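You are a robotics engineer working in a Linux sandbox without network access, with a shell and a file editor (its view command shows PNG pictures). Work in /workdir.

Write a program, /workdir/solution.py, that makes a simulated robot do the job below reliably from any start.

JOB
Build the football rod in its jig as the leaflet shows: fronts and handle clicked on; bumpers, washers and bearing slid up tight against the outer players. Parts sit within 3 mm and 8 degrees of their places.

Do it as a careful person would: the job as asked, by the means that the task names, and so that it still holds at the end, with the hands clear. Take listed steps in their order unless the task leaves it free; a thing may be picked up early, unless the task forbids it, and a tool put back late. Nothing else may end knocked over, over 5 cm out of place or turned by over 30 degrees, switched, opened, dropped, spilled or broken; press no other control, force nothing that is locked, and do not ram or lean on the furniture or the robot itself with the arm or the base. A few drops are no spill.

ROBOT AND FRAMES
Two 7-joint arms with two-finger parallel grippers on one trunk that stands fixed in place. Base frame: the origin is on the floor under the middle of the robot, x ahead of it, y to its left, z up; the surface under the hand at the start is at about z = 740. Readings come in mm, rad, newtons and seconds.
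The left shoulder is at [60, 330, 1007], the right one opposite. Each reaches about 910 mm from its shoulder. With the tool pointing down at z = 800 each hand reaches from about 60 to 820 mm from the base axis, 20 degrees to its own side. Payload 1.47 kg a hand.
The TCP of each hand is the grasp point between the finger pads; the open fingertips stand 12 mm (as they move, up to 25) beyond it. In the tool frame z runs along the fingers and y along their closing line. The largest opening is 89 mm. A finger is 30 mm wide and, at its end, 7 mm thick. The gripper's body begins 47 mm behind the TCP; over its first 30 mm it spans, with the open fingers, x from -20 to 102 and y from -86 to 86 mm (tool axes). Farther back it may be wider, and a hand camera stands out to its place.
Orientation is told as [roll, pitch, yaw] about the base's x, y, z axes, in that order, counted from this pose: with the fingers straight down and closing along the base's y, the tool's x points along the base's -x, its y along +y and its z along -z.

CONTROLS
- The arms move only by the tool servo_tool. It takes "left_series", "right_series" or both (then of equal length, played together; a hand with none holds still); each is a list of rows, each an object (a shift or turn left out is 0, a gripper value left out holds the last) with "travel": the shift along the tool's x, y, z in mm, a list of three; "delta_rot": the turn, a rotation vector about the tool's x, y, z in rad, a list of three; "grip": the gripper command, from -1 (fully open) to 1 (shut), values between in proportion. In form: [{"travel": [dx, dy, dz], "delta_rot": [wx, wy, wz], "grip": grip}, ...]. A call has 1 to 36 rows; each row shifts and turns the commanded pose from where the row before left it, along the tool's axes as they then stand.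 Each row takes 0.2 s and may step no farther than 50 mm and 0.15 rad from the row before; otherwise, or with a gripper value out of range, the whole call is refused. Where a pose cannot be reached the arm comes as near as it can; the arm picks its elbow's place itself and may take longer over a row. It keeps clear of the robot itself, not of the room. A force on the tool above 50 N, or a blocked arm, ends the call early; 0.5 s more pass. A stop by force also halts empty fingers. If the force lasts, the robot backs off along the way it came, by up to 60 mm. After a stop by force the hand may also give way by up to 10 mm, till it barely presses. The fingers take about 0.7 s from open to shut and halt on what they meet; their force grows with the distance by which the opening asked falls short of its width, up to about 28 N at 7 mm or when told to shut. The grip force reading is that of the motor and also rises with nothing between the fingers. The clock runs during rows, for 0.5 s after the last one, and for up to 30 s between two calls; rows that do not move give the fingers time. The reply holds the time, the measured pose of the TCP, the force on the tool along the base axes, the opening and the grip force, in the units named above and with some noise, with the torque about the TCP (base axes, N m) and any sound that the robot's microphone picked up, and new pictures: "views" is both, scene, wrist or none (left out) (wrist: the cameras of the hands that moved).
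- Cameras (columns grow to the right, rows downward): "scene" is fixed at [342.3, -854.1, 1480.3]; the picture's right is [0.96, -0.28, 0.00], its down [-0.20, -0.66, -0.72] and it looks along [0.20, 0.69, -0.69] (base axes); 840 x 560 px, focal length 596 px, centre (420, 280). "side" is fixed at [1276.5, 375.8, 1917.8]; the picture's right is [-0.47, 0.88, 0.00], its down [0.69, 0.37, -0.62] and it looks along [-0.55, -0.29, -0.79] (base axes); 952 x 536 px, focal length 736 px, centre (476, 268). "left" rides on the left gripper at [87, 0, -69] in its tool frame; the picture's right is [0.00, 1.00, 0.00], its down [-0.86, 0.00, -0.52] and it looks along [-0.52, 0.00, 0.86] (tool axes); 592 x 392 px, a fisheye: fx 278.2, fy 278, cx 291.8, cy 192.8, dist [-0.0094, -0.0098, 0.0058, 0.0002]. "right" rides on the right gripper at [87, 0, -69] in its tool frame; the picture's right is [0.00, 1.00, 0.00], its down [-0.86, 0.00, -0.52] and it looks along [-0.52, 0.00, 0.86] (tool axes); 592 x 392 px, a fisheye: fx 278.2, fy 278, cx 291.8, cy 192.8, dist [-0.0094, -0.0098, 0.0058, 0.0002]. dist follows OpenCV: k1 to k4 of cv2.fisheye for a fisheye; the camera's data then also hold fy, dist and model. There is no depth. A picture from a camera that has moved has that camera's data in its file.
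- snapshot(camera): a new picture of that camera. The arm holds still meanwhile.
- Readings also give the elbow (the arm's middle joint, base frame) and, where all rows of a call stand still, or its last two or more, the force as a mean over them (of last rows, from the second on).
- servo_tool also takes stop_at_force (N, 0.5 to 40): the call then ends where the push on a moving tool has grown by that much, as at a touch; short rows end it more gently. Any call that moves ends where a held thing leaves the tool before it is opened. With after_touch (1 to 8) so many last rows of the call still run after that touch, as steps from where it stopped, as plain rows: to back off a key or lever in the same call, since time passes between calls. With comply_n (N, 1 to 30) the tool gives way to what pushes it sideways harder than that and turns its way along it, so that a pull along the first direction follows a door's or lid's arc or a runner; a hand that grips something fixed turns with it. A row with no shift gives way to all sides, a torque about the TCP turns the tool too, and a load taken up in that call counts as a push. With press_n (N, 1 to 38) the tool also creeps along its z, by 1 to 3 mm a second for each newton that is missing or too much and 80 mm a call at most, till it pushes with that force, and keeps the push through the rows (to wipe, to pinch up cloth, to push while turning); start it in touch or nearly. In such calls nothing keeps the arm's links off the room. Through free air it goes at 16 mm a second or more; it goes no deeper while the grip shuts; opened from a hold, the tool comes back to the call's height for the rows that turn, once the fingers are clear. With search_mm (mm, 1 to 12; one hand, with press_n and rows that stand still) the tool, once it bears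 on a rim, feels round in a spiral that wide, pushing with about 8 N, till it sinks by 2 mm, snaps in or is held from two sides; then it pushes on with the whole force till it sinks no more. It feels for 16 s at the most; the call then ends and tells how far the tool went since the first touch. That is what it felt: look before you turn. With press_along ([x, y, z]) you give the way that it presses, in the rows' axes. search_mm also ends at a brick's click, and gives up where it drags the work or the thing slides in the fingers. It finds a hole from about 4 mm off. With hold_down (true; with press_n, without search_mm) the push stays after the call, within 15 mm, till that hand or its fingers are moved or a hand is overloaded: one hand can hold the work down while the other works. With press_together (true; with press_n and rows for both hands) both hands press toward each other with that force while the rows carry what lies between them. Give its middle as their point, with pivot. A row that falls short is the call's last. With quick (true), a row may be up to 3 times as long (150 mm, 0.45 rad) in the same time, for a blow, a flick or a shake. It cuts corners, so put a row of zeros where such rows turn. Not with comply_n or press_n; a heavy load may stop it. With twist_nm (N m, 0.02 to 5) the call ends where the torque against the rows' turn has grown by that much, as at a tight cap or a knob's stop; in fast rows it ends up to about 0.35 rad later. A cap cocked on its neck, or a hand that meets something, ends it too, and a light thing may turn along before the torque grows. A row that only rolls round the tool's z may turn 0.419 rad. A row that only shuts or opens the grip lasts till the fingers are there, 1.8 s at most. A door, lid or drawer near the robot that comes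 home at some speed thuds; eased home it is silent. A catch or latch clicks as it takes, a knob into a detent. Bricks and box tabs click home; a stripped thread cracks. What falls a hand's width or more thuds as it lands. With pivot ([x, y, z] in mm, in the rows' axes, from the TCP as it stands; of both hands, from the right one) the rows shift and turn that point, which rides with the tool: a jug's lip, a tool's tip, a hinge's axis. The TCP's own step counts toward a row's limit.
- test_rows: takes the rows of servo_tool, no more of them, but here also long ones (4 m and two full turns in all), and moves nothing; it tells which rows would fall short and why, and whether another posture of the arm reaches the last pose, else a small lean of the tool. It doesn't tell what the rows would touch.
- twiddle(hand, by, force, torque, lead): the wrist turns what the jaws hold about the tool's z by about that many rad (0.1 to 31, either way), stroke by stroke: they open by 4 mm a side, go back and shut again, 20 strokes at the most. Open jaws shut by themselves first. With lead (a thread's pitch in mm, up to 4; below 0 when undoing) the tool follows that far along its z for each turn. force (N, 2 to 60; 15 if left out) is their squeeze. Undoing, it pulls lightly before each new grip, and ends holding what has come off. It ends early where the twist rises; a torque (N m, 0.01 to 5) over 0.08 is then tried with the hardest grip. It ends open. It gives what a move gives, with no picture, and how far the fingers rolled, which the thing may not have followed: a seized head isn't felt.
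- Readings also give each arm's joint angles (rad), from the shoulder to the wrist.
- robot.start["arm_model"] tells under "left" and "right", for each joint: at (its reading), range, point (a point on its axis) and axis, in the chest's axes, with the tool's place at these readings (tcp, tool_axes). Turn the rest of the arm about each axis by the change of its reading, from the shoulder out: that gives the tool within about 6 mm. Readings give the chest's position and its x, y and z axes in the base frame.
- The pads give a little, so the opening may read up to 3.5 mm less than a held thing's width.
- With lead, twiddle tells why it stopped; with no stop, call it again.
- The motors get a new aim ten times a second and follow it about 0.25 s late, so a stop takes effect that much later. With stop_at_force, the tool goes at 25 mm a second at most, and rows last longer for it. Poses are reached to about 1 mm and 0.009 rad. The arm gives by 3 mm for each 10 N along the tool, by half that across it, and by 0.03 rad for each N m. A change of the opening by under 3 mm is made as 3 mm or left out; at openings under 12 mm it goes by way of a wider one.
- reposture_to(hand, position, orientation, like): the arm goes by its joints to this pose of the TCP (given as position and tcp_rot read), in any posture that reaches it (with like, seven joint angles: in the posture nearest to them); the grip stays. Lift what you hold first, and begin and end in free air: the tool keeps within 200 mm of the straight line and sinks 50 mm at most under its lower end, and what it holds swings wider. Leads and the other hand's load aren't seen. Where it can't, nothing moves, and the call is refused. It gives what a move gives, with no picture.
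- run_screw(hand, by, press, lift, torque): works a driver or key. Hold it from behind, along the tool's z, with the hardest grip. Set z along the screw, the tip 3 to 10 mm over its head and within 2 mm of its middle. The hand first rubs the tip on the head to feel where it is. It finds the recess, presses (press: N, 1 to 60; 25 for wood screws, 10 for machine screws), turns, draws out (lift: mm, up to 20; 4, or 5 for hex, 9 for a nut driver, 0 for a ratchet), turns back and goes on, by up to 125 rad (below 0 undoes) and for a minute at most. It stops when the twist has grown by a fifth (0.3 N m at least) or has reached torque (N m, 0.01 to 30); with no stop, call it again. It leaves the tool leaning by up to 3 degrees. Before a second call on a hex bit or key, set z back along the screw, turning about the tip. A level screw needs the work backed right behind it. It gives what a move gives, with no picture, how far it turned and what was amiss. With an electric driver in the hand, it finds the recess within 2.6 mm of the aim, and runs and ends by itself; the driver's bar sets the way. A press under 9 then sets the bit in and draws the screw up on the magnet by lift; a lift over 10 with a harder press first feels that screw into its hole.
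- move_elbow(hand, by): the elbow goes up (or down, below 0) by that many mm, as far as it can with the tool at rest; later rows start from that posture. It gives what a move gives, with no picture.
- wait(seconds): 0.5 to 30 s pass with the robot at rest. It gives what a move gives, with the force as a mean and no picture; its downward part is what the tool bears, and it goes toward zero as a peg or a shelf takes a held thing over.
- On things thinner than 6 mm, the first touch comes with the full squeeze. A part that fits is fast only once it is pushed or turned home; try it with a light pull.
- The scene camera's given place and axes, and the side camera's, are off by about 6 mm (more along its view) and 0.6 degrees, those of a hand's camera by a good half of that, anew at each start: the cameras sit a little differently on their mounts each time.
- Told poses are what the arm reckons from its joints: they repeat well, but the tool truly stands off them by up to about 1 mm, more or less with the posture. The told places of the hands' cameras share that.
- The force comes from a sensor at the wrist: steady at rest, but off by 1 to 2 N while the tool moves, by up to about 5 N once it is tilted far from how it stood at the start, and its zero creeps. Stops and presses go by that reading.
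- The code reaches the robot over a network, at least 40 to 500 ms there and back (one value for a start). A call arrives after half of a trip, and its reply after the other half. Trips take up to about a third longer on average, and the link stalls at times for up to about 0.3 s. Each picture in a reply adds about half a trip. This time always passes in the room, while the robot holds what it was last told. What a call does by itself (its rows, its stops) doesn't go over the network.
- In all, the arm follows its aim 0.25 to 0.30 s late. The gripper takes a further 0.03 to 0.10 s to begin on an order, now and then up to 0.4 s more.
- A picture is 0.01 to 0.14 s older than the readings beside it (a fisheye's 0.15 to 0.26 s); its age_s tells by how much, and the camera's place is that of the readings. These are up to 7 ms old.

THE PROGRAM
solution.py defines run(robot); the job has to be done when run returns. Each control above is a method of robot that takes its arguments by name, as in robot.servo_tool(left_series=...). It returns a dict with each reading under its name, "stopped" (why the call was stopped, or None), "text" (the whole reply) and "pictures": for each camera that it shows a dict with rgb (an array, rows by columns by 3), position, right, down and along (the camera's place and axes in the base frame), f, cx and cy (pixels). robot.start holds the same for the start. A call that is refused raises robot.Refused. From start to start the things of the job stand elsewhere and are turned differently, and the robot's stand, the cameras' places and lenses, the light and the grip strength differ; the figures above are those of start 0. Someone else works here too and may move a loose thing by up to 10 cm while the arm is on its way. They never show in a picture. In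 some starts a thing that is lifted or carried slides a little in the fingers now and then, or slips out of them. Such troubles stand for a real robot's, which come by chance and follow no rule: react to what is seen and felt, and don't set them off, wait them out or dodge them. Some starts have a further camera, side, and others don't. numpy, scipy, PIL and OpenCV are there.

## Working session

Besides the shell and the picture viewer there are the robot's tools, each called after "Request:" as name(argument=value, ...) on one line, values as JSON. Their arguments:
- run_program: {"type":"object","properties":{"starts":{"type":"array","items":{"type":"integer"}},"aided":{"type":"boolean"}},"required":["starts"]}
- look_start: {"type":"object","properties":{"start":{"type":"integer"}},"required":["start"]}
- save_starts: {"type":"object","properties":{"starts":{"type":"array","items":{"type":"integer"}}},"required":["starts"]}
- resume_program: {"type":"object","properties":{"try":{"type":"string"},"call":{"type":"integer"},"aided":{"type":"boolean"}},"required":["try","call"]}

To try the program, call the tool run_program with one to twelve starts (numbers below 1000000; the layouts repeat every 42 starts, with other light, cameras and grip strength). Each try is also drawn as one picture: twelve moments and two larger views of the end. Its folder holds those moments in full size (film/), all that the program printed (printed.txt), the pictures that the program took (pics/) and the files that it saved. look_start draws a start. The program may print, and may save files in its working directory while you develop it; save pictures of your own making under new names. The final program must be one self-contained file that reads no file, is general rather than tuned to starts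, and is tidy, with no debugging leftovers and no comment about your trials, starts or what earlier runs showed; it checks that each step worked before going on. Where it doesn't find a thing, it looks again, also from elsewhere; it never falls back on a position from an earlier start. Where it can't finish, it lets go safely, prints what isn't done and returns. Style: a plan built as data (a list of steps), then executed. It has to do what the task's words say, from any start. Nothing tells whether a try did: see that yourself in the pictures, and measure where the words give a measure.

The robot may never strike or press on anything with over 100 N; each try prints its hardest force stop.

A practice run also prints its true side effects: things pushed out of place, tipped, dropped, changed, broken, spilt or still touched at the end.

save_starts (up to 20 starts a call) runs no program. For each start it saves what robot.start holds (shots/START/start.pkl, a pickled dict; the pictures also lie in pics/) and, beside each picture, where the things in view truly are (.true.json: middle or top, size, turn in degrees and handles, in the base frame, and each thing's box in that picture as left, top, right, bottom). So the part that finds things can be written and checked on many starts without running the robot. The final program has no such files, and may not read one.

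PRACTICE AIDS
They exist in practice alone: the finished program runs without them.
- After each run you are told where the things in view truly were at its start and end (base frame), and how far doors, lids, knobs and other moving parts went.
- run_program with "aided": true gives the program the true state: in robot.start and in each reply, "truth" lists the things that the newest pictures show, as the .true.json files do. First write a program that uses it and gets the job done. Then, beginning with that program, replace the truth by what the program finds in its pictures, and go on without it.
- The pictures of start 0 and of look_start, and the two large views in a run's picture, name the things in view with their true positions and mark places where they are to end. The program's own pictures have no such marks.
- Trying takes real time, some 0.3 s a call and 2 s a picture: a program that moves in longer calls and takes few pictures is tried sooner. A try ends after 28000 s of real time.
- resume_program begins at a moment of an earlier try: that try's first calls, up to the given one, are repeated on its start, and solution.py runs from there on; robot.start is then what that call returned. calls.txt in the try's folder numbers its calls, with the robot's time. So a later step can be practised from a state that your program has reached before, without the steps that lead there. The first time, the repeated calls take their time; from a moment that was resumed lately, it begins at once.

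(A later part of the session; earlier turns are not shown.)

```bash
cd /workdir && ls && cat src/10_geometry.py src/15_things.py
```

```text
ba.py
devlog.py
dv.py
dv2.py
e1.py
e2.py
lg.sh
lib0.py
m1.py
m10.py
m2.py
m3.py
m4.py
m5.py
m6.py
m7.py
m8.py
m9.py
mk.sh
mont.py
pics
runs
shots
solution.py
src
start0
t1.py
t2.py
t3.py
t4.py
t5.py
t6.py
t7.py
tc.py
tmp
import cv2
import numpy as np
from scipy.spatial import ConvexHull
from scipy.spatial.transform import Rotation

# ---------------------------------------------------------------- poses

X, Y, Z = np.eye(3)
TOOL_DOWN = np.diag([-1.0, 1.0, -1.0, 1.0])


def unit(v):
    return v / np.maximum(np.linalg.norm(v, axis=-1, keepdims=True), 1e-9)


def wrap(angle):
    return (angle + np.pi) % (2 * np.pi) - np.pi


def pose(shift=(0, 0, 0), turn=(0, 0, 0)):
    """A 4 x 4 pose from a shift and a rotation vector."""
    T = np.eye(4)
    T[:3, :3] = cv2.Rodrigues(np.array(turn, float))[0]
    T[:3, 3] = shift
    return T


def flat_pose(x, y, z, yaw):
    return pose((x, y, z), (0, 0, yaw))


def inverse(T):
    U = np.eye(4)
    U[:3, :3] = T[:3, :3].T
    U[:3, 3] = -T[:3, :3].T @ T[:3, 3]
    return U


def apply(T, points):
    return np.asarray(points, float) @ T[:3, :3].T + T[:3, 3]


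def shifted(T, by):
    """The pose moved by a vector of the base frame."""
    return pose(by) @ T


def turn_of(T):
    return Rotation.from_matrix(T[:3, :3]).as_rotvec()


def yaw_of(T):
    return np.arctan2(T[1, 0], T[0, 0])


def distance(A, B):
    return np.linalg.norm(A[:3, 3] - B[:3, 3])


# ---------------------------------------------------------------- shapes

class Solid:
    """A convex piece of a thing. One without a colour only hides others."""

    def __init__(self, points, colour=None):
        hull = ConvexHull(points)
        self.colour = colour
        self.points = hull.points[hull.vertices]
        self.planes = np.unique(hull.equations.round(6), axis=0)
        ends, normals = [], []
        for face, others in enumerate(hull.neighbors):
            for corner, other in enumerate(others):
                pair = hull.equations[[face, other], :3]
                if other > face and pair[0] @ pair[1] < 0.99999:
                    ends.append(hull.points[np.delete(hull.simplices[face], corner)])
                    normals.append(pair)
        self.ends, self.normals = np.array(ends), np.array(normals)

    def outline(self, eye, spacing):
        """Points on the outline as seen from eye, with tangents and outward normals."""
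        facing = np.einsum("eki,ei->ek", self.normals, eye - self.ends[:, 0]) > 0
        rim = facing[:, 0] != facing[:, 1]
        a, b = self.ends[rim, 0], self.ends[rim, 1]
        sight = unit((a + b) / 2 - eye)
        length = np.linalg.norm(np.cross(b - a, sight), axis=1)
        total = np.cumsum(length)
        at = np.arange(spacing / 2, length.sum(), spacing)
        edge = np.searchsorted(total, at)
        points = b[edge] + (a - b)[edge] * ((total[edge] - at) / length[edge])[:, None]
        tangents = unit(b - a)[edge]
        normals = unit(np.cross(tangents, points - eye))
        normals *= np.sign(np.sum(normals * self.normals[rim].sum(1)[edge], 1))[:, None]
        return points, tangents, normals

    def entry(self, eye, points):
        """Where the rays from eye through the points enter (1 is at the point; inf is a miss)."""
        rate = (points - eye) @ self.planes[:, :3].T
        rate[np.abs(rate) < 1e-9] = 1e-9
        t = -(self.planes[:, :3] @ eye + self.planes[:, 3]) / rate
        enter = np.where(rate < 0, t, 0).max(1)
        leave = np.where(rate > 0, t, np.inf).min(1)
        return np.where(enter < leave, enter, np.inf)


def corners(xs, ys, zs):
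    return np.array([(x, y, z) for x in xs for y in ys for z in zs], float)


def block(xs, ys, zs, colour=None):
    return Solid(corners(xs, ys, zs), colour)


def pillow(xs, half_width, zs, radius, colour):
    """A block with rounded edges and corners."""
    angles = np.linspace(0, np.pi / 2, 4)
    cuts = [radius * (1 - np.array([np.cos(a) * np.cos(b), np.sin(a) * np.cos(b), np.sin(b)])) for a in angles for b in angles]
    return Solid(np.vstack([corners((xs[0] + x, xs[1] - x), (y - half_width, half_width - y), (zs[0] + z, zs[1] - z))
                            for x, y, z in cuts]), colour)


def lathe(profile, colour=None, sides=32):
    """A round piece about the y axis; the profile is (y, radius)."""
    a = np.arange(sides) * 2 * np.pi / sides
    return Solid(np.vstack([np.c_[r * np.cos(a), np.full(sides, y), r * np.sin(a)] for y, r in profile]), colour)


def box(xs, ys, zs):
    """A box as a matrix of half edges and middle, so that a pose can be multiplied onto it."""
    spans = np.array([xs, ys, zs], float)
    B = np.diag([*np.abs(np.diff(spans)[:, 0]) / 2, 1.0])
    B[:3, 3] = spans.mean(1)
    return B


def box_corners(boxes):
    return np.vstack([apply(B, corners((-1, 1), (-1, 1), (-1, 1))) for B in boxes])


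def clearance(boxes, others, far=40.0):
    """The smallest gap between two sets of boxes (below 0 where they overlap), up to far."""
    apart = boxes[:, None, :3, 3] - others[None, :, :3, 3]
    spans = np.abs(boxes[:, None, :3, :3]).sum(-1) + np.abs(others[None, :, :3, :3]).sum(-1)
    i, j = np.nonzero(np.all(np.abs(apart) < spans + far, axis=-1))
    if not len(i):
        return far
    a, b = boxes[i, :3, :3].swapaxes(1, 2), others[j, :3, :3].swapaxes(1, 2)
    axes = unit(np.concatenate([a, b, np.cross(a[:, :, None], b[:, None]).reshape(-1, 9, 3)], axis=1))
    gaps = np.abs(axes @ apart[i, j, :, None])[..., 0] - np.abs(axes @ np.concatenate([a, b], 1).swapaxes(1, 2)).sum(-1)
    return min(far, np.where(np.abs(axes).sum(-1) > 0.5, gaps, -np.inf).max(1).min())


# ---------------------------------------------------------------- the things of the job (mm)
# The jig's frame lies on the table under the middle nest: x toward the heads, y to the rod's short end.
# A player's frame lies under its middle, x toward the head. Round things have their axis along y.

TABLE = 740.0
PLATE = 12.0
BED = 42.0
RIM = 50.7
NESTS = (185.0, 0.0, -185.0)
HALF = 14.0
TORSO = 17.0
GROOVE = 13.6
ROD_RADIUS = 8.0
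ROD_END = 370.0
ROD_SHIFT = -110.5
ROD_ON_REST = 32.0
SLEEVE = 60.0
RACK_FLOOR = 8.0


class Kind:
    """What a thing looks like (solids) and what room it takes (boxes)."""

    def __init__(self, name, solids, boxes, radius=None, half_length=None):
        self.name, self.solids, self.boxes = name, solids, np.array(boxes)
        self.radius, self.half_length = radius, half_length


def jig_kind():
    solids = [block((-78, 78), (-224, 224), (0, PLATE))]
    boxes = [box((-78, 78), (-224, 224), (0, PLATE))]
    for y in NESTS:
        for end, start in ((1, 38.3), (-1, 42.3)):
            walls = [((end * start, end * 68.7), (y + side * 11.8, y + side * 19.8), (BED, RIM)) for side in (-1, 1)]
            walls.append(((end * 60.6, end * 68.7), (y - 13, y + 13), (BED, RIM)))
            post = ((end * start, end * 68.7), (y - 19.8, y + 19.8), (0, BED))
            solids += [block(*wall, "blue") for wall in walls] + [block(*post)]
            boxes += [box(*piece) for piece in walls + [post]]
        solids.append(block((-43, 39), (y - 14, y + 14), (0, BED)))
        boxes.append(box((-43, 39), (y - 14, y + 14), (0, BED)))
    return Kind("jig", solids, boxes)


def player_kind(name):
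    """A back lies with its parting face up, a front with it down."""
    def height(h):
        return h if name == "front" else HALF - h

    pieces = [((-60, -46.3), 10.9, 13.8, 1.8, "black"), ((-49, -26), 9.0, 7.8, 1.5, "orange"),
              ((-29, -8), 13.2, 12.0, 2.8, "white"), ((-9.4, 34), TORSO, HALF, 4.2, "orange")]
    solids = [pillow(xs, half, sorted((height(0), height(h))), r, colour) for xs, half, h, r, colour in pieces]
    boxes = [box(xs, (-half, half), (height(0), height(h))) for xs, half, h, _, _ in pieces]
    solids.append(Solid(np.array([(48.4 + 11.6 * np.cos(a) * np.cos(b), 11.6 * np.sin(a) * np.cos(b), height(13 * np.sin(b)))
                                  for a in np.arange(24) * np.pi / 12 for b in np.linspace(0, np.pi / 2, 6)]), "tan"))
    solids.append(block((33, 39), (-6, 6), (height(0), height(3)), None if name == "front" else "tan"))
    boxes.append(box((34, 60), (-11.6, 11.6), (height(0), height(13))))
    if name == "front":
        solids += [block((-5.4, 30), (side * 5.3, side * 9.8), (HALF - 1, HALF + 0.1), "white") for side in (-1, 1)]
    return Kind(name, solids, boxes)


def round_kind(name, profiles, colour, bore_colour, open_ends=(-1, 1)):
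    half = max(y for profile in profiles for y, _ in profile)
    radius = max(r for profile in profiles for _, r in profile)
    solids = [lathe(profile, colour) for profile in profiles]
    solids += [lathe([(end * (half - 1), 8.7), (end * (half + 0.1), 8.7)], bore_colour) for end in open_ends]
    return Kind(name, solids, [box((-radius, radius), (-half, half), (-radius, radius))], radius, half)


def spool(half, flange, radius, waist, chamfer):
    return [[(end * (half - flange), radius), (end * (half - chamfer), radius), (end * half, radius - chamfer)]
            for end in (-1, 1)] + [[(1 - half, waist), (half - 1, waist)]]


JIG = jig_kind()
BACK, FRONT = player_kind("back"), player_kind("front")
BUMPER = round_kind("bumper", spool(12.5, 8, 15, 14, 1.2), "black", None)
WASHER = round_kind("washer", [[(-2, 16), (2, 16)]], "white", "any")
BEARING = round_kind("bearing", spool(16.5, 4, 19, 17, 0.5), "grey", "black")
HANDLE = round_kind("handle", [[(55, 13.5), (53, 15.6), (50, 16), (44, 15)],
                               [(46, 14.8), (0, 16), (-40, 15.8), (-47, 14), (-52, 10), (-55, 4)]], "brown", "black", (1,))
ROD = Kind("rod", [lathe([(SLEEVE - ROD_END, ROD_RADIUS), (ROD_END - 2, ROD_RADIUS), (ROD_END, 6)], "any", 24),
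                   lathe([(-ROD_END, 6), (2 - ROD_END, ROD_RADIUS), (SLEEVE - ROD_END, ROD_RADIUS)], "black", 24)],
           [box((-8, 8), (-ROD_END, ROD_END), (-8, 8))], ROD_RADIUS, ROD_END)
REST = Kind("rest", [block((-20, 20), (-250, 250), (0, 8), "wood")],
            [box((-20, 20), (-250, 250), (0, 8)), *(box((-20, 20), (y - 12, y + 12), (0, 33)) for y in (-230, 230))])
RACK = Kind("rack", [block((-20, 20), (-210, 210), (0, RACK_FLOOR), "wood")],
            [box((-20, 20), (-210, 210), (0, 13)), *(box((-20, 20), (y - 7, y + 7), (0, 18)) for y in (190, 25))])
LEAFLET = Kind("leaflet", [], [pose((36, 0, 0), (0, 0.66, 0)) @ box((0, 60), (-240, 240), (0, 340))])
RACK_ORDER = ((WASHER, 190.0), (BUMPER, 140.0), (BUMPER, 75.0), (WASHER, 25.0), (BEARING, -30.0), (HANDLE, -145.0))
```

```bash
cd /workdir && cat src/20_vision.py src/30_hands.py
```

```text
# ---------------------------------------------------------------- pictures

def white_balance(picture):
    """The colour of the picture's nearly neutral parts, which are mostly the table."""
    rgb = np.asarray(picture["rgb"], np.float32)[::4, ::4].reshape(-1, 3)
    neutral = rgb[(rgb.min(1) > 15) & (rgb.max(1) < 245) & (rgb[:, 0] < 1.6 * rgb[:, 2]) & (rgb[:, 0] > 0.8 * rgb[:, 2])]
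    return np.median(neutral / neutral.mean(1, keepdims=True), axis=0) if len(neutral) else np.ones(3, np.float32)


class View:
    """A picture with its lens, the pose of its camera and the boxes of the robot that hide parts of it."""

    def __init__(self, picture, balance, mount=np.eye(4), blockers=()):
        self.rgb = cv2.GaussianBlur(np.asarray(picture["rgb"], np.float32) / balance, (0, 0), 0.7)
        self.focal = np.array([picture["f"], picture.get("fy", picture["f"])])
        self.centre = np.array([picture["cx"], picture["cy"]])
        self.dist = picture["dist"] if picture.get("model") == "fisheye" else None
        turn = Rotation.from_matrix(np.c_[picture["right"], picture["down"], picture["along"]])
        self.told = pose(picture["position"], turn.as_rotvec())
        self.pose = self.told @ mount
        self.blockers = list(blockers)

    @property
    def eye(self):
        return self.pose[:3, 3]

    def lens(self, q):
        """Pixels of points in the camera's frame."""
        if self.dist is None:
            return self.centre + self.focal * q[..., :2] / np.maximum(q[..., 2:], 1.0)
        r = np.maximum(np.hypot(q[..., 0], q[..., 1]), 1e-9)
        angle = np.arctan2(r, q[..., 2])
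        bend = 1 + sum(k * angle ** (2 * i + 2) for i, k in enumerate(self.dist))
        return self.centre + self.focal * q[..., :2] * (angle * bend / r)[..., None]

    def pixels(self, points):
        return self.lens(apply(inverse(self.pose), points))

    def shows(self, pixels, margin=2):
        size = np.array(self.rgb.shape[1::-1])
        inside = np.all((pixels > margin) & (pixels < size - 1 - margin), axis=-1)
        if self.dist is not None:
            inside &= np.linalg.norm((pixels - self.centre) / self.focal, axis=-1) < 1.03 - margin / self.focal[0]
        return inside

    def sample(self, pixels):
        grid = np.asarray(pixels, np.float32).reshape(len(pixels), -1, 2)
        colours = cv2.remap(self.rgb, grid, None, cv2.INTER_CUBIC, borderMode=cv2.BORDER_REPLICATE)
        return np.maximum(colours, 0).reshape(np.shape(pixels)[:-1] + (3,))

    def hidden(self, points, others=()):
        """Which points of the base frame lie behind the robot's boxes or the other boxes."""
        boxes = np.array([*self.blockers, *others]).reshape(-1, 4, 4)
        back = np.linalg.inv(boxes)
        eye = (back[:, :3, :3] @ self.eye + back[:, :3, 3])[:, None]
        rate = (points - self.eye) @ back[:, :3, :3].swapaxes(1, 2) + 1e-12
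        near, far = (-np.sign(rate) - eye) / rate, (np.sign(rate) - eye) / rate
        return np.any((near.max(-1) < np.minimum(far.min(-1), 1)) & (near.max(-1) > 0), axis=0)


def likeness(rgb, colour):
    """A number that is higher on the named colour than on what lies round it."""
    r, g, b = np.moveaxis(rgb, -1, 0)
    total = r + g + b + 25
    light, red, yellow = np.log(total), (r - g) / total, (g - b) / total
    warmth = red + yellow
    return {"blue": lambda: -3 * warmth,
            "orange": lambda: 3 * red,
            "tan": lambda: 0.4 * light - 5 * np.abs(warmth - 0.12),
            "wood": lambda: -4 * np.abs(warmth - 0.17),
            "brown": lambda: -9 * np.hypot(red - 0.115, yellow - 0.07),
            "grey": lambda: -9 * np.abs(warmth + 0.05),
            "white": lambda: light - 3 * np.abs(warmth),
            "black": lambda: -light - 2 * np.abs(warmth),
            "any": lambda: light + 2 * warmth}[colour]()


def contrast(inside, outside, colour):
    drop = likeness(inside, colour) - likeness(outside, colour)
    return np.abs(drop) if colour == "any" else drop


def model_edges(view, solids, T, others=(), spacing=3.0):
    """Visible outline points of a model at pose T, in the model's frame, with tangents, normals and colours."""
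    eye = apply(inverse(T), view.eye)
    found = []
    for solid in solids:
        if solid.colour:
            per_pixel = np.linalg.norm(np.clip(eye, solid.points.min(0), solid.points.max(0)) - eye) / view.focal[0]
            points, tangents, normals = solid.outline(eye, spacing * per_pixel)
            found.append((points, tangents, normals, np.full(len(points), solid.colour, object)))
    points, tangents, normals, colours = (np.concatenate(part) for part in zip(*found))
    keep = view.shows(view.pixels(apply(T, points)), 4)
    points, tangents, normals, colours = points[keep], tangents[keep], normals[keep], colours[keep]
    reach = np.linalg.norm(points - eye, axis=1)
    probes = points + np.array([-1.5, -0.3, 0.3, 2.0])[:, None, None] * normals * (reach / view.focal[0])[:, None]
    entries = np.array([solid.entry(eye, probes.reshape(-1, 3)) for solid in solids]).reshape(len(solids), 4, -1)
    depth = (entries.min(0) - 1) * reach
    same = np.isfinite(depth) & (np.array([solid.colour for solid in solids], object)[entries.argmin(0)] == colours)
    keep = same[:2].all(0) & (~same[2:] & (depth[2:] > -3)).all(0)
    keep &= ~view.hidden(apply(T, probes[::3].reshape(-1, 3)), others).reshape(2, -1).any(0)
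    return points[keep], tangents[keep], normals[keep], colours[keep]


def match_edges(view, edges, T, radius):
    """Looks across each outline point for its edge: model points, pixels, normals and weights."""
    points, tangents, normals, colours = edges
    at = view.pixels(apply(T, points))
    along = unit(view.pixels(apply(T, points + 0.1 * tangents)) - at)
    across = along[:, ::-1] * (1, -1)
    across *= np.sign(np.sum(across * (view.pixels(apply(T, points + 0.1 * normals)) - at), 1))[:, None]
    offsets = np.arange(-radius - 2, radius + 2.01, 0.5)
    line = at[:, None] + offsets[:, None] * across[:, None]
    rgb = sum(view.sample(line + side * along[:, None]) for side in (-1, 0, 1)) / 3
    drop = np.zeros((len(points), len(offsets) - 6))
    for colour in set(colours):
        drop[colours == colour] = np.clip(contrast(rgb[colours == colour, :-6], rgb[colours == colour, 6:], colour), 0, 1)
    slope = np.linalg.norm(rgb[:, 2:-4] - rgb[:, 4:-2], axis=-1)
    offsets = offsets[3:-3]
    peak = (slope[:, 1:-1] >= slope[:, :-2]) & (slope[:, 1:-1] > slope[:, 2:])
    score = peak * (drop * np.sqrt(slope))[:, 1:-1] * np.exp(-0.7 * (offsets[1:-1] / radius) ** 2)
    best, rows = score.argmax(1) + 1, np.arange(len(points))
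    before, top, after = (slope[rows, best + i] for i in (-1, 0, 1))
    offset = offsets[best] + np.clip(0.25 * (after - before) / np.maximum(2 * top - before - after, 1e-6), -0.3, 0.3)
    weight = np.clip((drop[rows, best] - 0.06) / 0.3, 0, 1) * np.clip(top / 5, 0, 1) * (score.max(1) > 0)
    return points, at + offset[:, None] * across, across, weight


class Fit:
    """Fits a model's outline to pictures.

    place(x, view) gives the model's pose in the camera's frame for the parameters x, which start
    at zero and are expected within sigma. agreement is the share of the outline that was found."""

    def __init__(self, views, solids, place, sigma, radii=(8, 5, 3, 2), others=()):
        sigma = np.asarray(sigma, float)
        x = np.zeros(len(sigma))
        self.x, self.agreement, self.count = x, 0.0, 0
        for radius in radii:
            matches = []
            for view in views:
                T = view.pose @ place(x, view)
                edges = model_edges(view, solids, T, others)
                if len(edges[0]):
                    matches.append((view, *match_edges(view, edges, T, radius)))
            if not matches:
                return
            weight = np.concatenate([match[4] for match in matches])

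            def misses(x):
                return np.concatenate([np.sum((view.lens(apply(place(x, view), points)) - pixels) * across, 1)
                                       for view, points, pixels, across, _ in matches])

            miss = misses(x)
            slopes = np.array([(misses(x + 1e-3 * s) - miss) * 1e3 for s in np.diag(sigma)]).T
            for scale in radius * np.array([0.6, 0.4, 0.25, 0.25]):
                w = 0.5 * weight / (1 + (miss / scale) ** 2) ** 2
                normal = slopes.T @ (w[:, None] * slopes) + np.eye(len(x))
                x = x - sigma * np.linalg.solve(normal, slopes.T @ (w * miss) + x / sigma)
                miss = misses(x)
        self.matches, self.miss = matches, miss
        self.x, self.count = x, len(weight)
        self.agreement = float(np.sum((weight > 0.2) & (np.abs(miss) < 1.2)) / max(len(weight), 25))


def fit_pose(views, solids, T, sigma, radii=(8, 5, 3, 2), others=(), frame=None):
    """Fits a model near the pose T. sigma holds shifts and turns along the axes of frame (or of the base)."""
    middle = pose(T[:3, 3])
    if frame is not None:
        middle[:3, :3] = frame[:3, :3]
    local = inverse(middle) @ T
    fit = Fit(views, solids, lambda x, view: inverse(view.pose) @ middle @ pose(x[:3], x[3:]) @ local,
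              np.maximum(sigma, 1e-6), radii, others)
    fit.pose = middle @ pose(fit.x[:3], fit.x[3:]) @ local
    return fit


class Scan:
    """Searches a picture for a model's outline on a map of the level at the given height."""

    PITCH, CELL, WAYS = 1.5, 48, 16

    def __init__(self, view, middle, reach, height, size):
        self.view, self.height, self.maps = view, height, {}
        self.border = int(1.3 * size / self.PITCH) + 30
        self.cells = np.ceil(2 * np.array(reach) / self.PITCH / self.CELL).astype(int)
        shape = self.cells * self.CELL + 2 * self.border
        self.origin = np.array(middle[:2]) - shape * self.PITCH / 2
        grid = np.moveaxis(np.indices(shape), 0, -1) * self.PITCH + self.origin
        pixels = view.pixels(np.dstack([grid, np.full(shape, height)]))
        self.rgb, self.seen = cv2.GaussianBlur(view.sample(pixels), (0, 0), 0.6), view.shows(pixels)

    def edge_map(self, colour, way):
        if (colour, way) not in self.maps:
            step = 1.6 * np.array([np.sin(2 * np.pi * way / self.WAYS), np.cos(2 * np.pi * way / self.WAYS)])
            outside, inside = (cv2.warpAffine(self.rgb, np.c_[np.eye(2), s], self.rgb.shape[1::-1]) for s in (-step, step))
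            strength = np.clip((contrast(inside, outside, colour) - 0.05) / 0.25, 0, 1).astype(np.float32) * self.seen
            self.maps[colour, way] = cv2.GaussianBlur(cv2.dilate(strength, np.ones((2, 2))), (0, 0), 0.8).astype(np.float16)
        return self.maps[colour, way]

    def on_map(self, points):
        eye = self.view.eye
        level = eye + (points - eye) * ((self.height - eye[2]) / (points[:, 2] - eye[2]))[:, None]
        return (level[:, :2] - self.origin) / self.PITCH

    def run(self, solids, stances, others=(), colour=None):
        """The best (score, pose) of each cell. Stances are poses over the origin; cells without the colour are left out."""
        found, half = [], self.CELL // 2
        for cell in np.ndindex(*self.cells):
            i, j = self.border + half + self.CELL * np.array(cell)
            window = np.s_[i - half - 6:i + half + 6, j - half - 6:j + half + 6]
            if not self.seen[window].any() or (colour and np.sum(likeness(self.rgb[window], colour) > 0.5) < 25):
                continue
            results = [self.try_stance(solids, shifted(T, (*(self.origin + self.PITCH * np.array([i, j])), 0)), others)
                       for T in stances]
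            found.append(max(results, key=lambda result: result[0]))
        return sorted(found, key=lambda result: -result[0])

    def try_stance(self, solids, T, others):
        points, tangents, normals, colours = model_edges(self.view, solids, T, others, 5.0)
        at = self.on_map(apply(T, points))
        across = (self.on_map(apply(T, points + tangents)) - at)[:, ::-1] * (1, -1)
        across *= np.sign(np.sum(across * (self.on_map(apply(T, points + normals)) - at), 1))[:, None]
        ways = np.round(np.arctan2(across[:, 1], across[:, 0]) * self.WAYS / (2 * np.pi)).astype(int) % self.WAYS
        total = np.zeros((self.CELL, self.CELL), np.float32)
        for (i, j), colour, way in zip(np.round(at).astype(int) - self.CELL // 2, colours, ways):
            window = self.edge_map(colour, way)[max(i, 0):i + self.CELL, max(j, 0):j + self.CELL]
            if window.shape == total.shape:
                total += window
        best = np.array(np.unravel_index(total.argmax(), total.shape)) - self.CELL // 2
        return total.max() / (len(points) + 5), shifted(T, (*(self.PITCH * best), 0))


# ---------------------------------------------------------------- the hands

OPEN = 88.8


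def tip_length(width):
    """How far the fingertips stand beyond the TCP at an opening."""
    return np.sqrt(55.0 ** 2 - (width / 2 - 9.0) ** 2) - 29.9


def tool_pose(position, yaw, lean=(0, 0, 0)):
    """Fingers down, turned by yaw and then leant by a rotation vector of the base frame."""
    return pose(position, lean) @ pose(turn=(0, 0, yaw)) @ TOOL_DOWN


def yaw_and_lean(T):
    axis = np.cross(-Z, T[:3, 2])
    lean = unit(axis) * np.arctan2(np.linalg.norm(axis), -T[2, 2])
    return yaw_of(pose(turn=-lean) @ T @ TOOL_DOWN), lean


class Hand:
    """One arm with its gripper and camera."""

    def __init__(self, rig, name):
        self.rig, self.name = rig, name
        self.side = 1 if name == "left" else -1
        self.shoulder = np.add(rig.reading["chest position"], rig.reading["arm_model"][name]["point"][0])
        self.mount = np.eye(4)
        self.aim = self.tool
        self.yaw = self.wound_yaw(self.aim)

    @property
    def tool(self):
        turn = Rotation.from_euler("xyz", self.rig.reading[self.name + "_tcp_rot"]).as_rotvec()
        return pose(self.rig.reading[self.name + "_position"], turn) @ TOOL_DOWN

    @property
    def width(self):
        return self.rig.reading[self.name + "_width"]

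    @property
    def force(self):
        return np.array(self.rig.reading[self.name + "_wrist_force"], float)

    def wrist_turn(self, T):
        """How far the last joint stands from its stop, which faces the shoulder (0 to 2 pi)."""
        out = T[:3, 3] - 247 * T[:3, 2] - self.shoulder
        return (self.side * (yaw_and_lean(T)[0] - np.arctan2(out[1], out[0])) + 0.3) % (2 * np.pi) - 0.3

    def wound_yaw(self, T):
        yaw = yaw_and_lean(T)[0]
        return yaw + 2 * np.pi * np.round((self.side * self.wrist_turn(T) - yaw) / (2 * np.pi))

    def stretch(self, T):
        """Distance from the shoulder to the wrist at this tool pose; the arm spans 648 mm."""
        out = T[:3, 3] - 247 * T[:3, 2] - self.shoulder
        along = out @ T[:3, 2]
        return np.hypot(along, np.sqrt(max(out @ out - along ** 2, 0)) - 76)

    def line(self, start, yaw, goal, step, count=None):
        """Poses from start to goal, turning the way that the wrist allows, and the yaw at the end."""
        lean, (end_yaw, end_lean) = yaw_and_lean(start)[1], yaw_and_lean(goal)
        turn = wrap(end_yaw - yaw)
        if abs(turn) > 0.35:
            turn = self.wound_yaw(goal) - yaw
        swing = np.hypot(turn, np.linalg.norm(end_lean - lean)) + 0.4 * min(abs(turn), np.linalg.norm(end_lean - lean))
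        count = count or int(max(distance(start, goal) / step, swing / 0.13)) + 1
        poses = [tool_pose(start[:3, 3] + (goal[:3, 3] - start[:3, 3]) * s, yaw + turn * s, lean + (end_lean - lean) * s)
                 for s in np.arange(1, count + 1) / count]
        return poses, yaw + turn

    def move(self, *goals, step=45.0, width=None, **options):
        return self.rig.move({self: goals}, step, width, **options)

    def settle(self, goal, tolerance=0.5):
        return self.rig.settle({self: goal}, tolerance)

    def grip(self, width):
        self.rig.grip([self], width)
        return self.width

    def look(self):
        view = View(self.rig.robot.snapshot(camera=self.name)["pictures"][self.name], self.mount)
        view.tool = self.tool
        return view


class Rig:
    """The robot with its latest readings."""

    def __init__(self, robot):
        self.robot, self.reading = robot, dict(robot.start)
        self.left, self.right = Hand(self, "left"), Hand(self, "right")
        self.hands = (self.left, self.right)

    def send(self, series, **options):
        reply = self.robot.servo_tool(**{hand.name + "_series": rows for hand, rows in series.items()}, **options)
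        self.reading.update(reply)
        return reply["stopped"]

    def grip(self, hands, width):
        self.send({hand: [{"grip": float(np.clip(1 - 2 * width / OPEN, -1, 1))}] for hand in hands})

    def move(self, goals, step=45.0, width=None, **options):
        """Moves one hand or both through their goal poses. Returns why it was stopped, or None."""
        paths = {hand: [hand.aim] for hand in goals}
        yaws = {hand: hand.yaw for hand in goals}
        for leg in zip(*goals.values()):
            count = max(len(hand.line(paths[hand][-1], yaws[hand], goal, step)[0]) for hand, goal in zip(goals, leg))
            for hand, goal in zip(goals, leg):
                poses, yaws[hand] = hand.line(paths[hand][-1], yaws[hand], goal, step, count)
                paths[hand] += poses
        length = len(next(iter(paths.values())))
        for first in range(0, length - 1, 36):
            series = {}
            for hand, path in paths.items():
                steps = [inverse(a) @ b for a, b in zip(path[first:first + 36], path[first + 1:])]
                series[hand] = [{"travel": T[:3, 3].tolist(), "delta_rot": turn_of(T).tolist()} for T in steps]
                if width is not None:
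                    series[hand][0]["grip"] = float(np.clip(1 - 2 * width / OPEN, -1, 1))
            stopped = self.send(series, **options)
            for hand, path in paths.items():
                self.track(hand, path[first:first + 37], stopped or "press_n" in options)
            if stopped:
                return stopped
        return None

    @staticmethod
    def track(hand, path, cut_short):
        """Keeps up with where the arm is commanded to be, which its readings scatter round."""
        reached = min(range(len(path)), key=lambda i: np.linalg.norm((path[i] - hand.tool) * (100, 100, 100, 1)))
        for T in path[1:reached + 1] + [hand.tool]:
            hand.yaw += wrap(yaw_and_lean(T)[0] - hand.yaw)
        off = inverse(path[-1]) @ hand.tool
        loaded = np.linalg.norm(hand.force) > 4
        share = 1.0 if cut_short or (np.linalg.norm(off[:3, 3]) > 2.5 and not loaded) else 0.0 if loaded else 0.3
        hand.aim = path[-1] @ pose(share * off[:3, 3], share * turn_of(off))

    def settle(self, goals, tolerance=0.5):
        """Moves to the goals and trims the positions until the readings agree with them."""
        stopped = self.move({hand: [goal] for hand, goal in goals.items()}, 25.0)
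        for _ in range(3):
            offs = {hand: goal[:3, 3] - hand.tool[:3, 3] for hand, goal in goals.items()}
            trims = {hand: [shifted(hand.aim, 0.6 * off)] for hand, off in offs.items() if np.linalg.norm(off) > tolerance}
            if stopped or not trims:
                break
            stopped = self.move(trims)
        return stopped
```

```bash
cd /workdir && cat mk.sh devlog.py tc.py dv2.py m6.py m10.py lg.sh; ls runs shots | head -80
```

```text
#!/bin/bash
cat "$@" > /workdir/solution.py

# ---- development logging
_send=Rig.send
def _logsend(self,series,**o):
    r=_send(self,series,**o);self.n=getattr(self,'n',0)+1;R=self.reading
    snd=[l for l in R['text'].split('\n') if l.split(':')[0] not in ('time_s','chest position','chest axes') and not l.startswith(('left','right'))]
    for h in series:
        y,l=yaw_and_lean(h.tool)
        print(f"   [{R['time_s']:.0f}s] {h.name[0]} n={len(series[h])} {o or ''} p={R[h.name+'_position']} yaw={y:.3f} lean={l[:2].round(3)} w={h.width} g={R[h.name+'_grip_force']} F={R[h.name+'_wrist_force']} q7={R[h.name+'_joint angles'][6]}",snd or '')
    return r
Rig.send=_logsend
def tr(rig,n):
    return [t for t in rig.reading.get('truth',[]) if n in t['name']]
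def show(rig,n): print('TRUTH',[(t['name'],t['centre'],t['yaw'],t['tilt']) for t in tr(rig,n)])
def near(rig,n,x,y):
    t=min(tr(rig,n),key=lambda t:np.hypot(t['centre'][0]-x,t['centre'][1]-y))
    return flat_pose(*t['centre'][:2],740,np.radians(t['yaw']+90))
J=flat_pose(531.8,-14.5,740,0.0007)
def pick(rig,H,n,x,y,s,flip):
    H.move(tool_pose((x,y,900),H.side*1.57));rig.reading.update(rig.robot.wait(seconds=.5))
    for i in range(2):
        P=near(rig,n,x,y);G=P@tool_pose((s,0,2+tip_length(34)),flip)
        H.move(shifted(G,(70,30)[i]*Z),width=50);rig.reading.update(rig.robot.wait(seconds=.5))
    P=near(rig,n,x,y);G=P@tool_pose((s,0,2+tip_length(34)),flip)
    H.settle(shifted(G,25*Z));H.look()
    H.move(G,step=10,stop_at_force=5);H.grip(0)
    return inverse(P)@H.tool
def boot(robot):
    print(list(robot.start))
    robot.start.setdefault('arm_model',{'left':{'point':[[60,330,0]]},'right':{'point':[[60,-330,0]]}})
    return Rig(robot)
from dv import load,save,truth,glob,json,pickle
import glob as _g
for f in sorted(_g.glob('/workdir/src/[0-9]*.py')): exec(compile(open(f).read(),f,'exec'))
def draw(view,fit,s=2,gain=1.4):
    im=cv2.resize(np.clip(view.rgb*gain,0,255).astype(np.uint8),None,fx=s,fy=s,interpolation=cv2.INTER_CUBIC);k=0
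    for v,pts,pix,acr,w in fit.matches:
        m=fit.miss[k:k+len(w)];k+=len(w)
        if v is view:
            for p,ww,mm in zip(pix+acr*m[:,None],w,m):
                cv2.circle(im,tuple(int(q) for q in (p+.5)*s),1 if s>2 else 0,(0,255,0) if ww>.3 and abs(mm)<1 else (255,0,255),-1)
    return im
ML,MR=np.load('/workdir/tmp/M0l.npy'),np.load('/workdir/tmp/M0r.npy')
def V0(run,n):
    f=glob.glob(f'/workdir/runs/{run}_start0/pics/{n:03d}_*.png')[0];p=load(f);return View(p,white_balance(load(f"/workdir/shots/0/pics/000_{f.split("_")[-1]}")),ML if 'left' in f else MR if 'right' in f else np.eye(4))
def grid(v,cx,cy,z,hx,hy,s=6,step=10,gain=1.8):
    A,B=np.meshgrid(np.arange(hx,-hx,-1/s),np.arange(hy,-hy,-1/s),indexing='ij')
    im=np.clip(v.sample(v.pixels(np.stack([cx+A,cy+B,np.full_like(A,z)],-1)))*gain,0,255).astype(np.uint8)
    for a in np.arange(-hx//step*step+step,hx,step): im[int((hx-a)*s),::4]=(255,0,0) if a==0 else (255,255,0)
    for b in np.arange(-hy//step*step+step,hy,step): im[::4,int((hy-b)*s)]=(255,0,0) if b==0 else (255,255,0)
    return im
def tile(ims,cols,f='/workdir/tmp/a.png'):
    h=max(i.shape[0] for i in ims)+3;w=max(i.shape[1] for i in ims)+3
    ims=[cv2.copyMakeBorder(np.ascontiguousarray(i),0,h-i.shape[0],0,w-i.shape[1],0) for i in ims]
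    while len(ims)%cols: ims.append(np.zeros_like(ims[0]))
    save(f,np.vstack([np.hstack(ims[i:i+cols]) for i in range(0,len(ims),cols)]))
from dv2 import *
import time
J0=flat_pose(531.5,-14.5,740,0)
def cal(files):
    V=[View(load(f)) for f in files]
    t=time.time()
    f=Fit(V,JIG,lambda x,v:inverse(v.told@pose(x[4:7],x[7:]))@J0@flat_pose(*x[:4]),[5,5,2,.02,4,4,4,.01,.01,.01],(14,8,5,3,2))
    print(f.x.round(4),f.spread.round(4),f.agreement,f.count,time.time()-t);return pose(f.x[4:7],f.x[7:])
D='runs/008_start0/pics/'
fs=sorted(glob.glob(D+'*left.png'));print(fs[:10])
M=cal(fs[:5]);np.save('tmp/M0l.npy',M)
print(np.load('tmp/M0r.npy').round(4))
from dv2 import *
import time,sys
def sv(i,c):
    p=load(f'/workdir/shots/{i}/pics/000_{c}.png');return View(p,white_balance(p))
if __name__=='__main__':
  JJ={}
  for i in range(20):
    out=[]
    for c in ('left','right'):
        v=sv(i,c);t=time.time()
        r=Scan(v,(570,30),(110,180),TABLE+RIM,215).run(JIG.solids,[flat_pose(0,0,TABLE,a) for a in np.arange(-.15,.16,.025)])
        f=fit_pose([v],JIG.solids,r[0][1],[5,5,0,0,0,.03])
        out.append(f'{r[0][0]:.2f} {r[1][0]:.2f} {f.pose[:2,3].round(1)} {np.degrees(yaw_of(f.pose)):.1f} {f.agreement:.2f} {time.time()-t:.1f}s')
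    JJ[i]=f.pose;print(i,*out,sep=' | ')
  pickle.dump(JJ,open('tmp/jigs.pkl','wb'))
#!/bin/bash
# lg.sh run from to : compact log
sed -e 's/; the commanded pose[^"'"'"']*//' -e 's/the force on the tool changed by as much as was asked/FORCE/' -e 's/ q7=[-0-9.]*//' -e "s/'stop_at_force'/saf/" runs/$1*/printed.txt | cut -c1-${4:-210} | sed -n "$2,$3p"
runs:
002_start1
003_start0
004_start0
005_start0
006_start0
007_start1
008_start0
009_start0
010_start0
011_start0
012_start0

shots:
0
1
10
11
12
13
14
15
16
17
18
19
2
3
4
5
6
7
8
9
```

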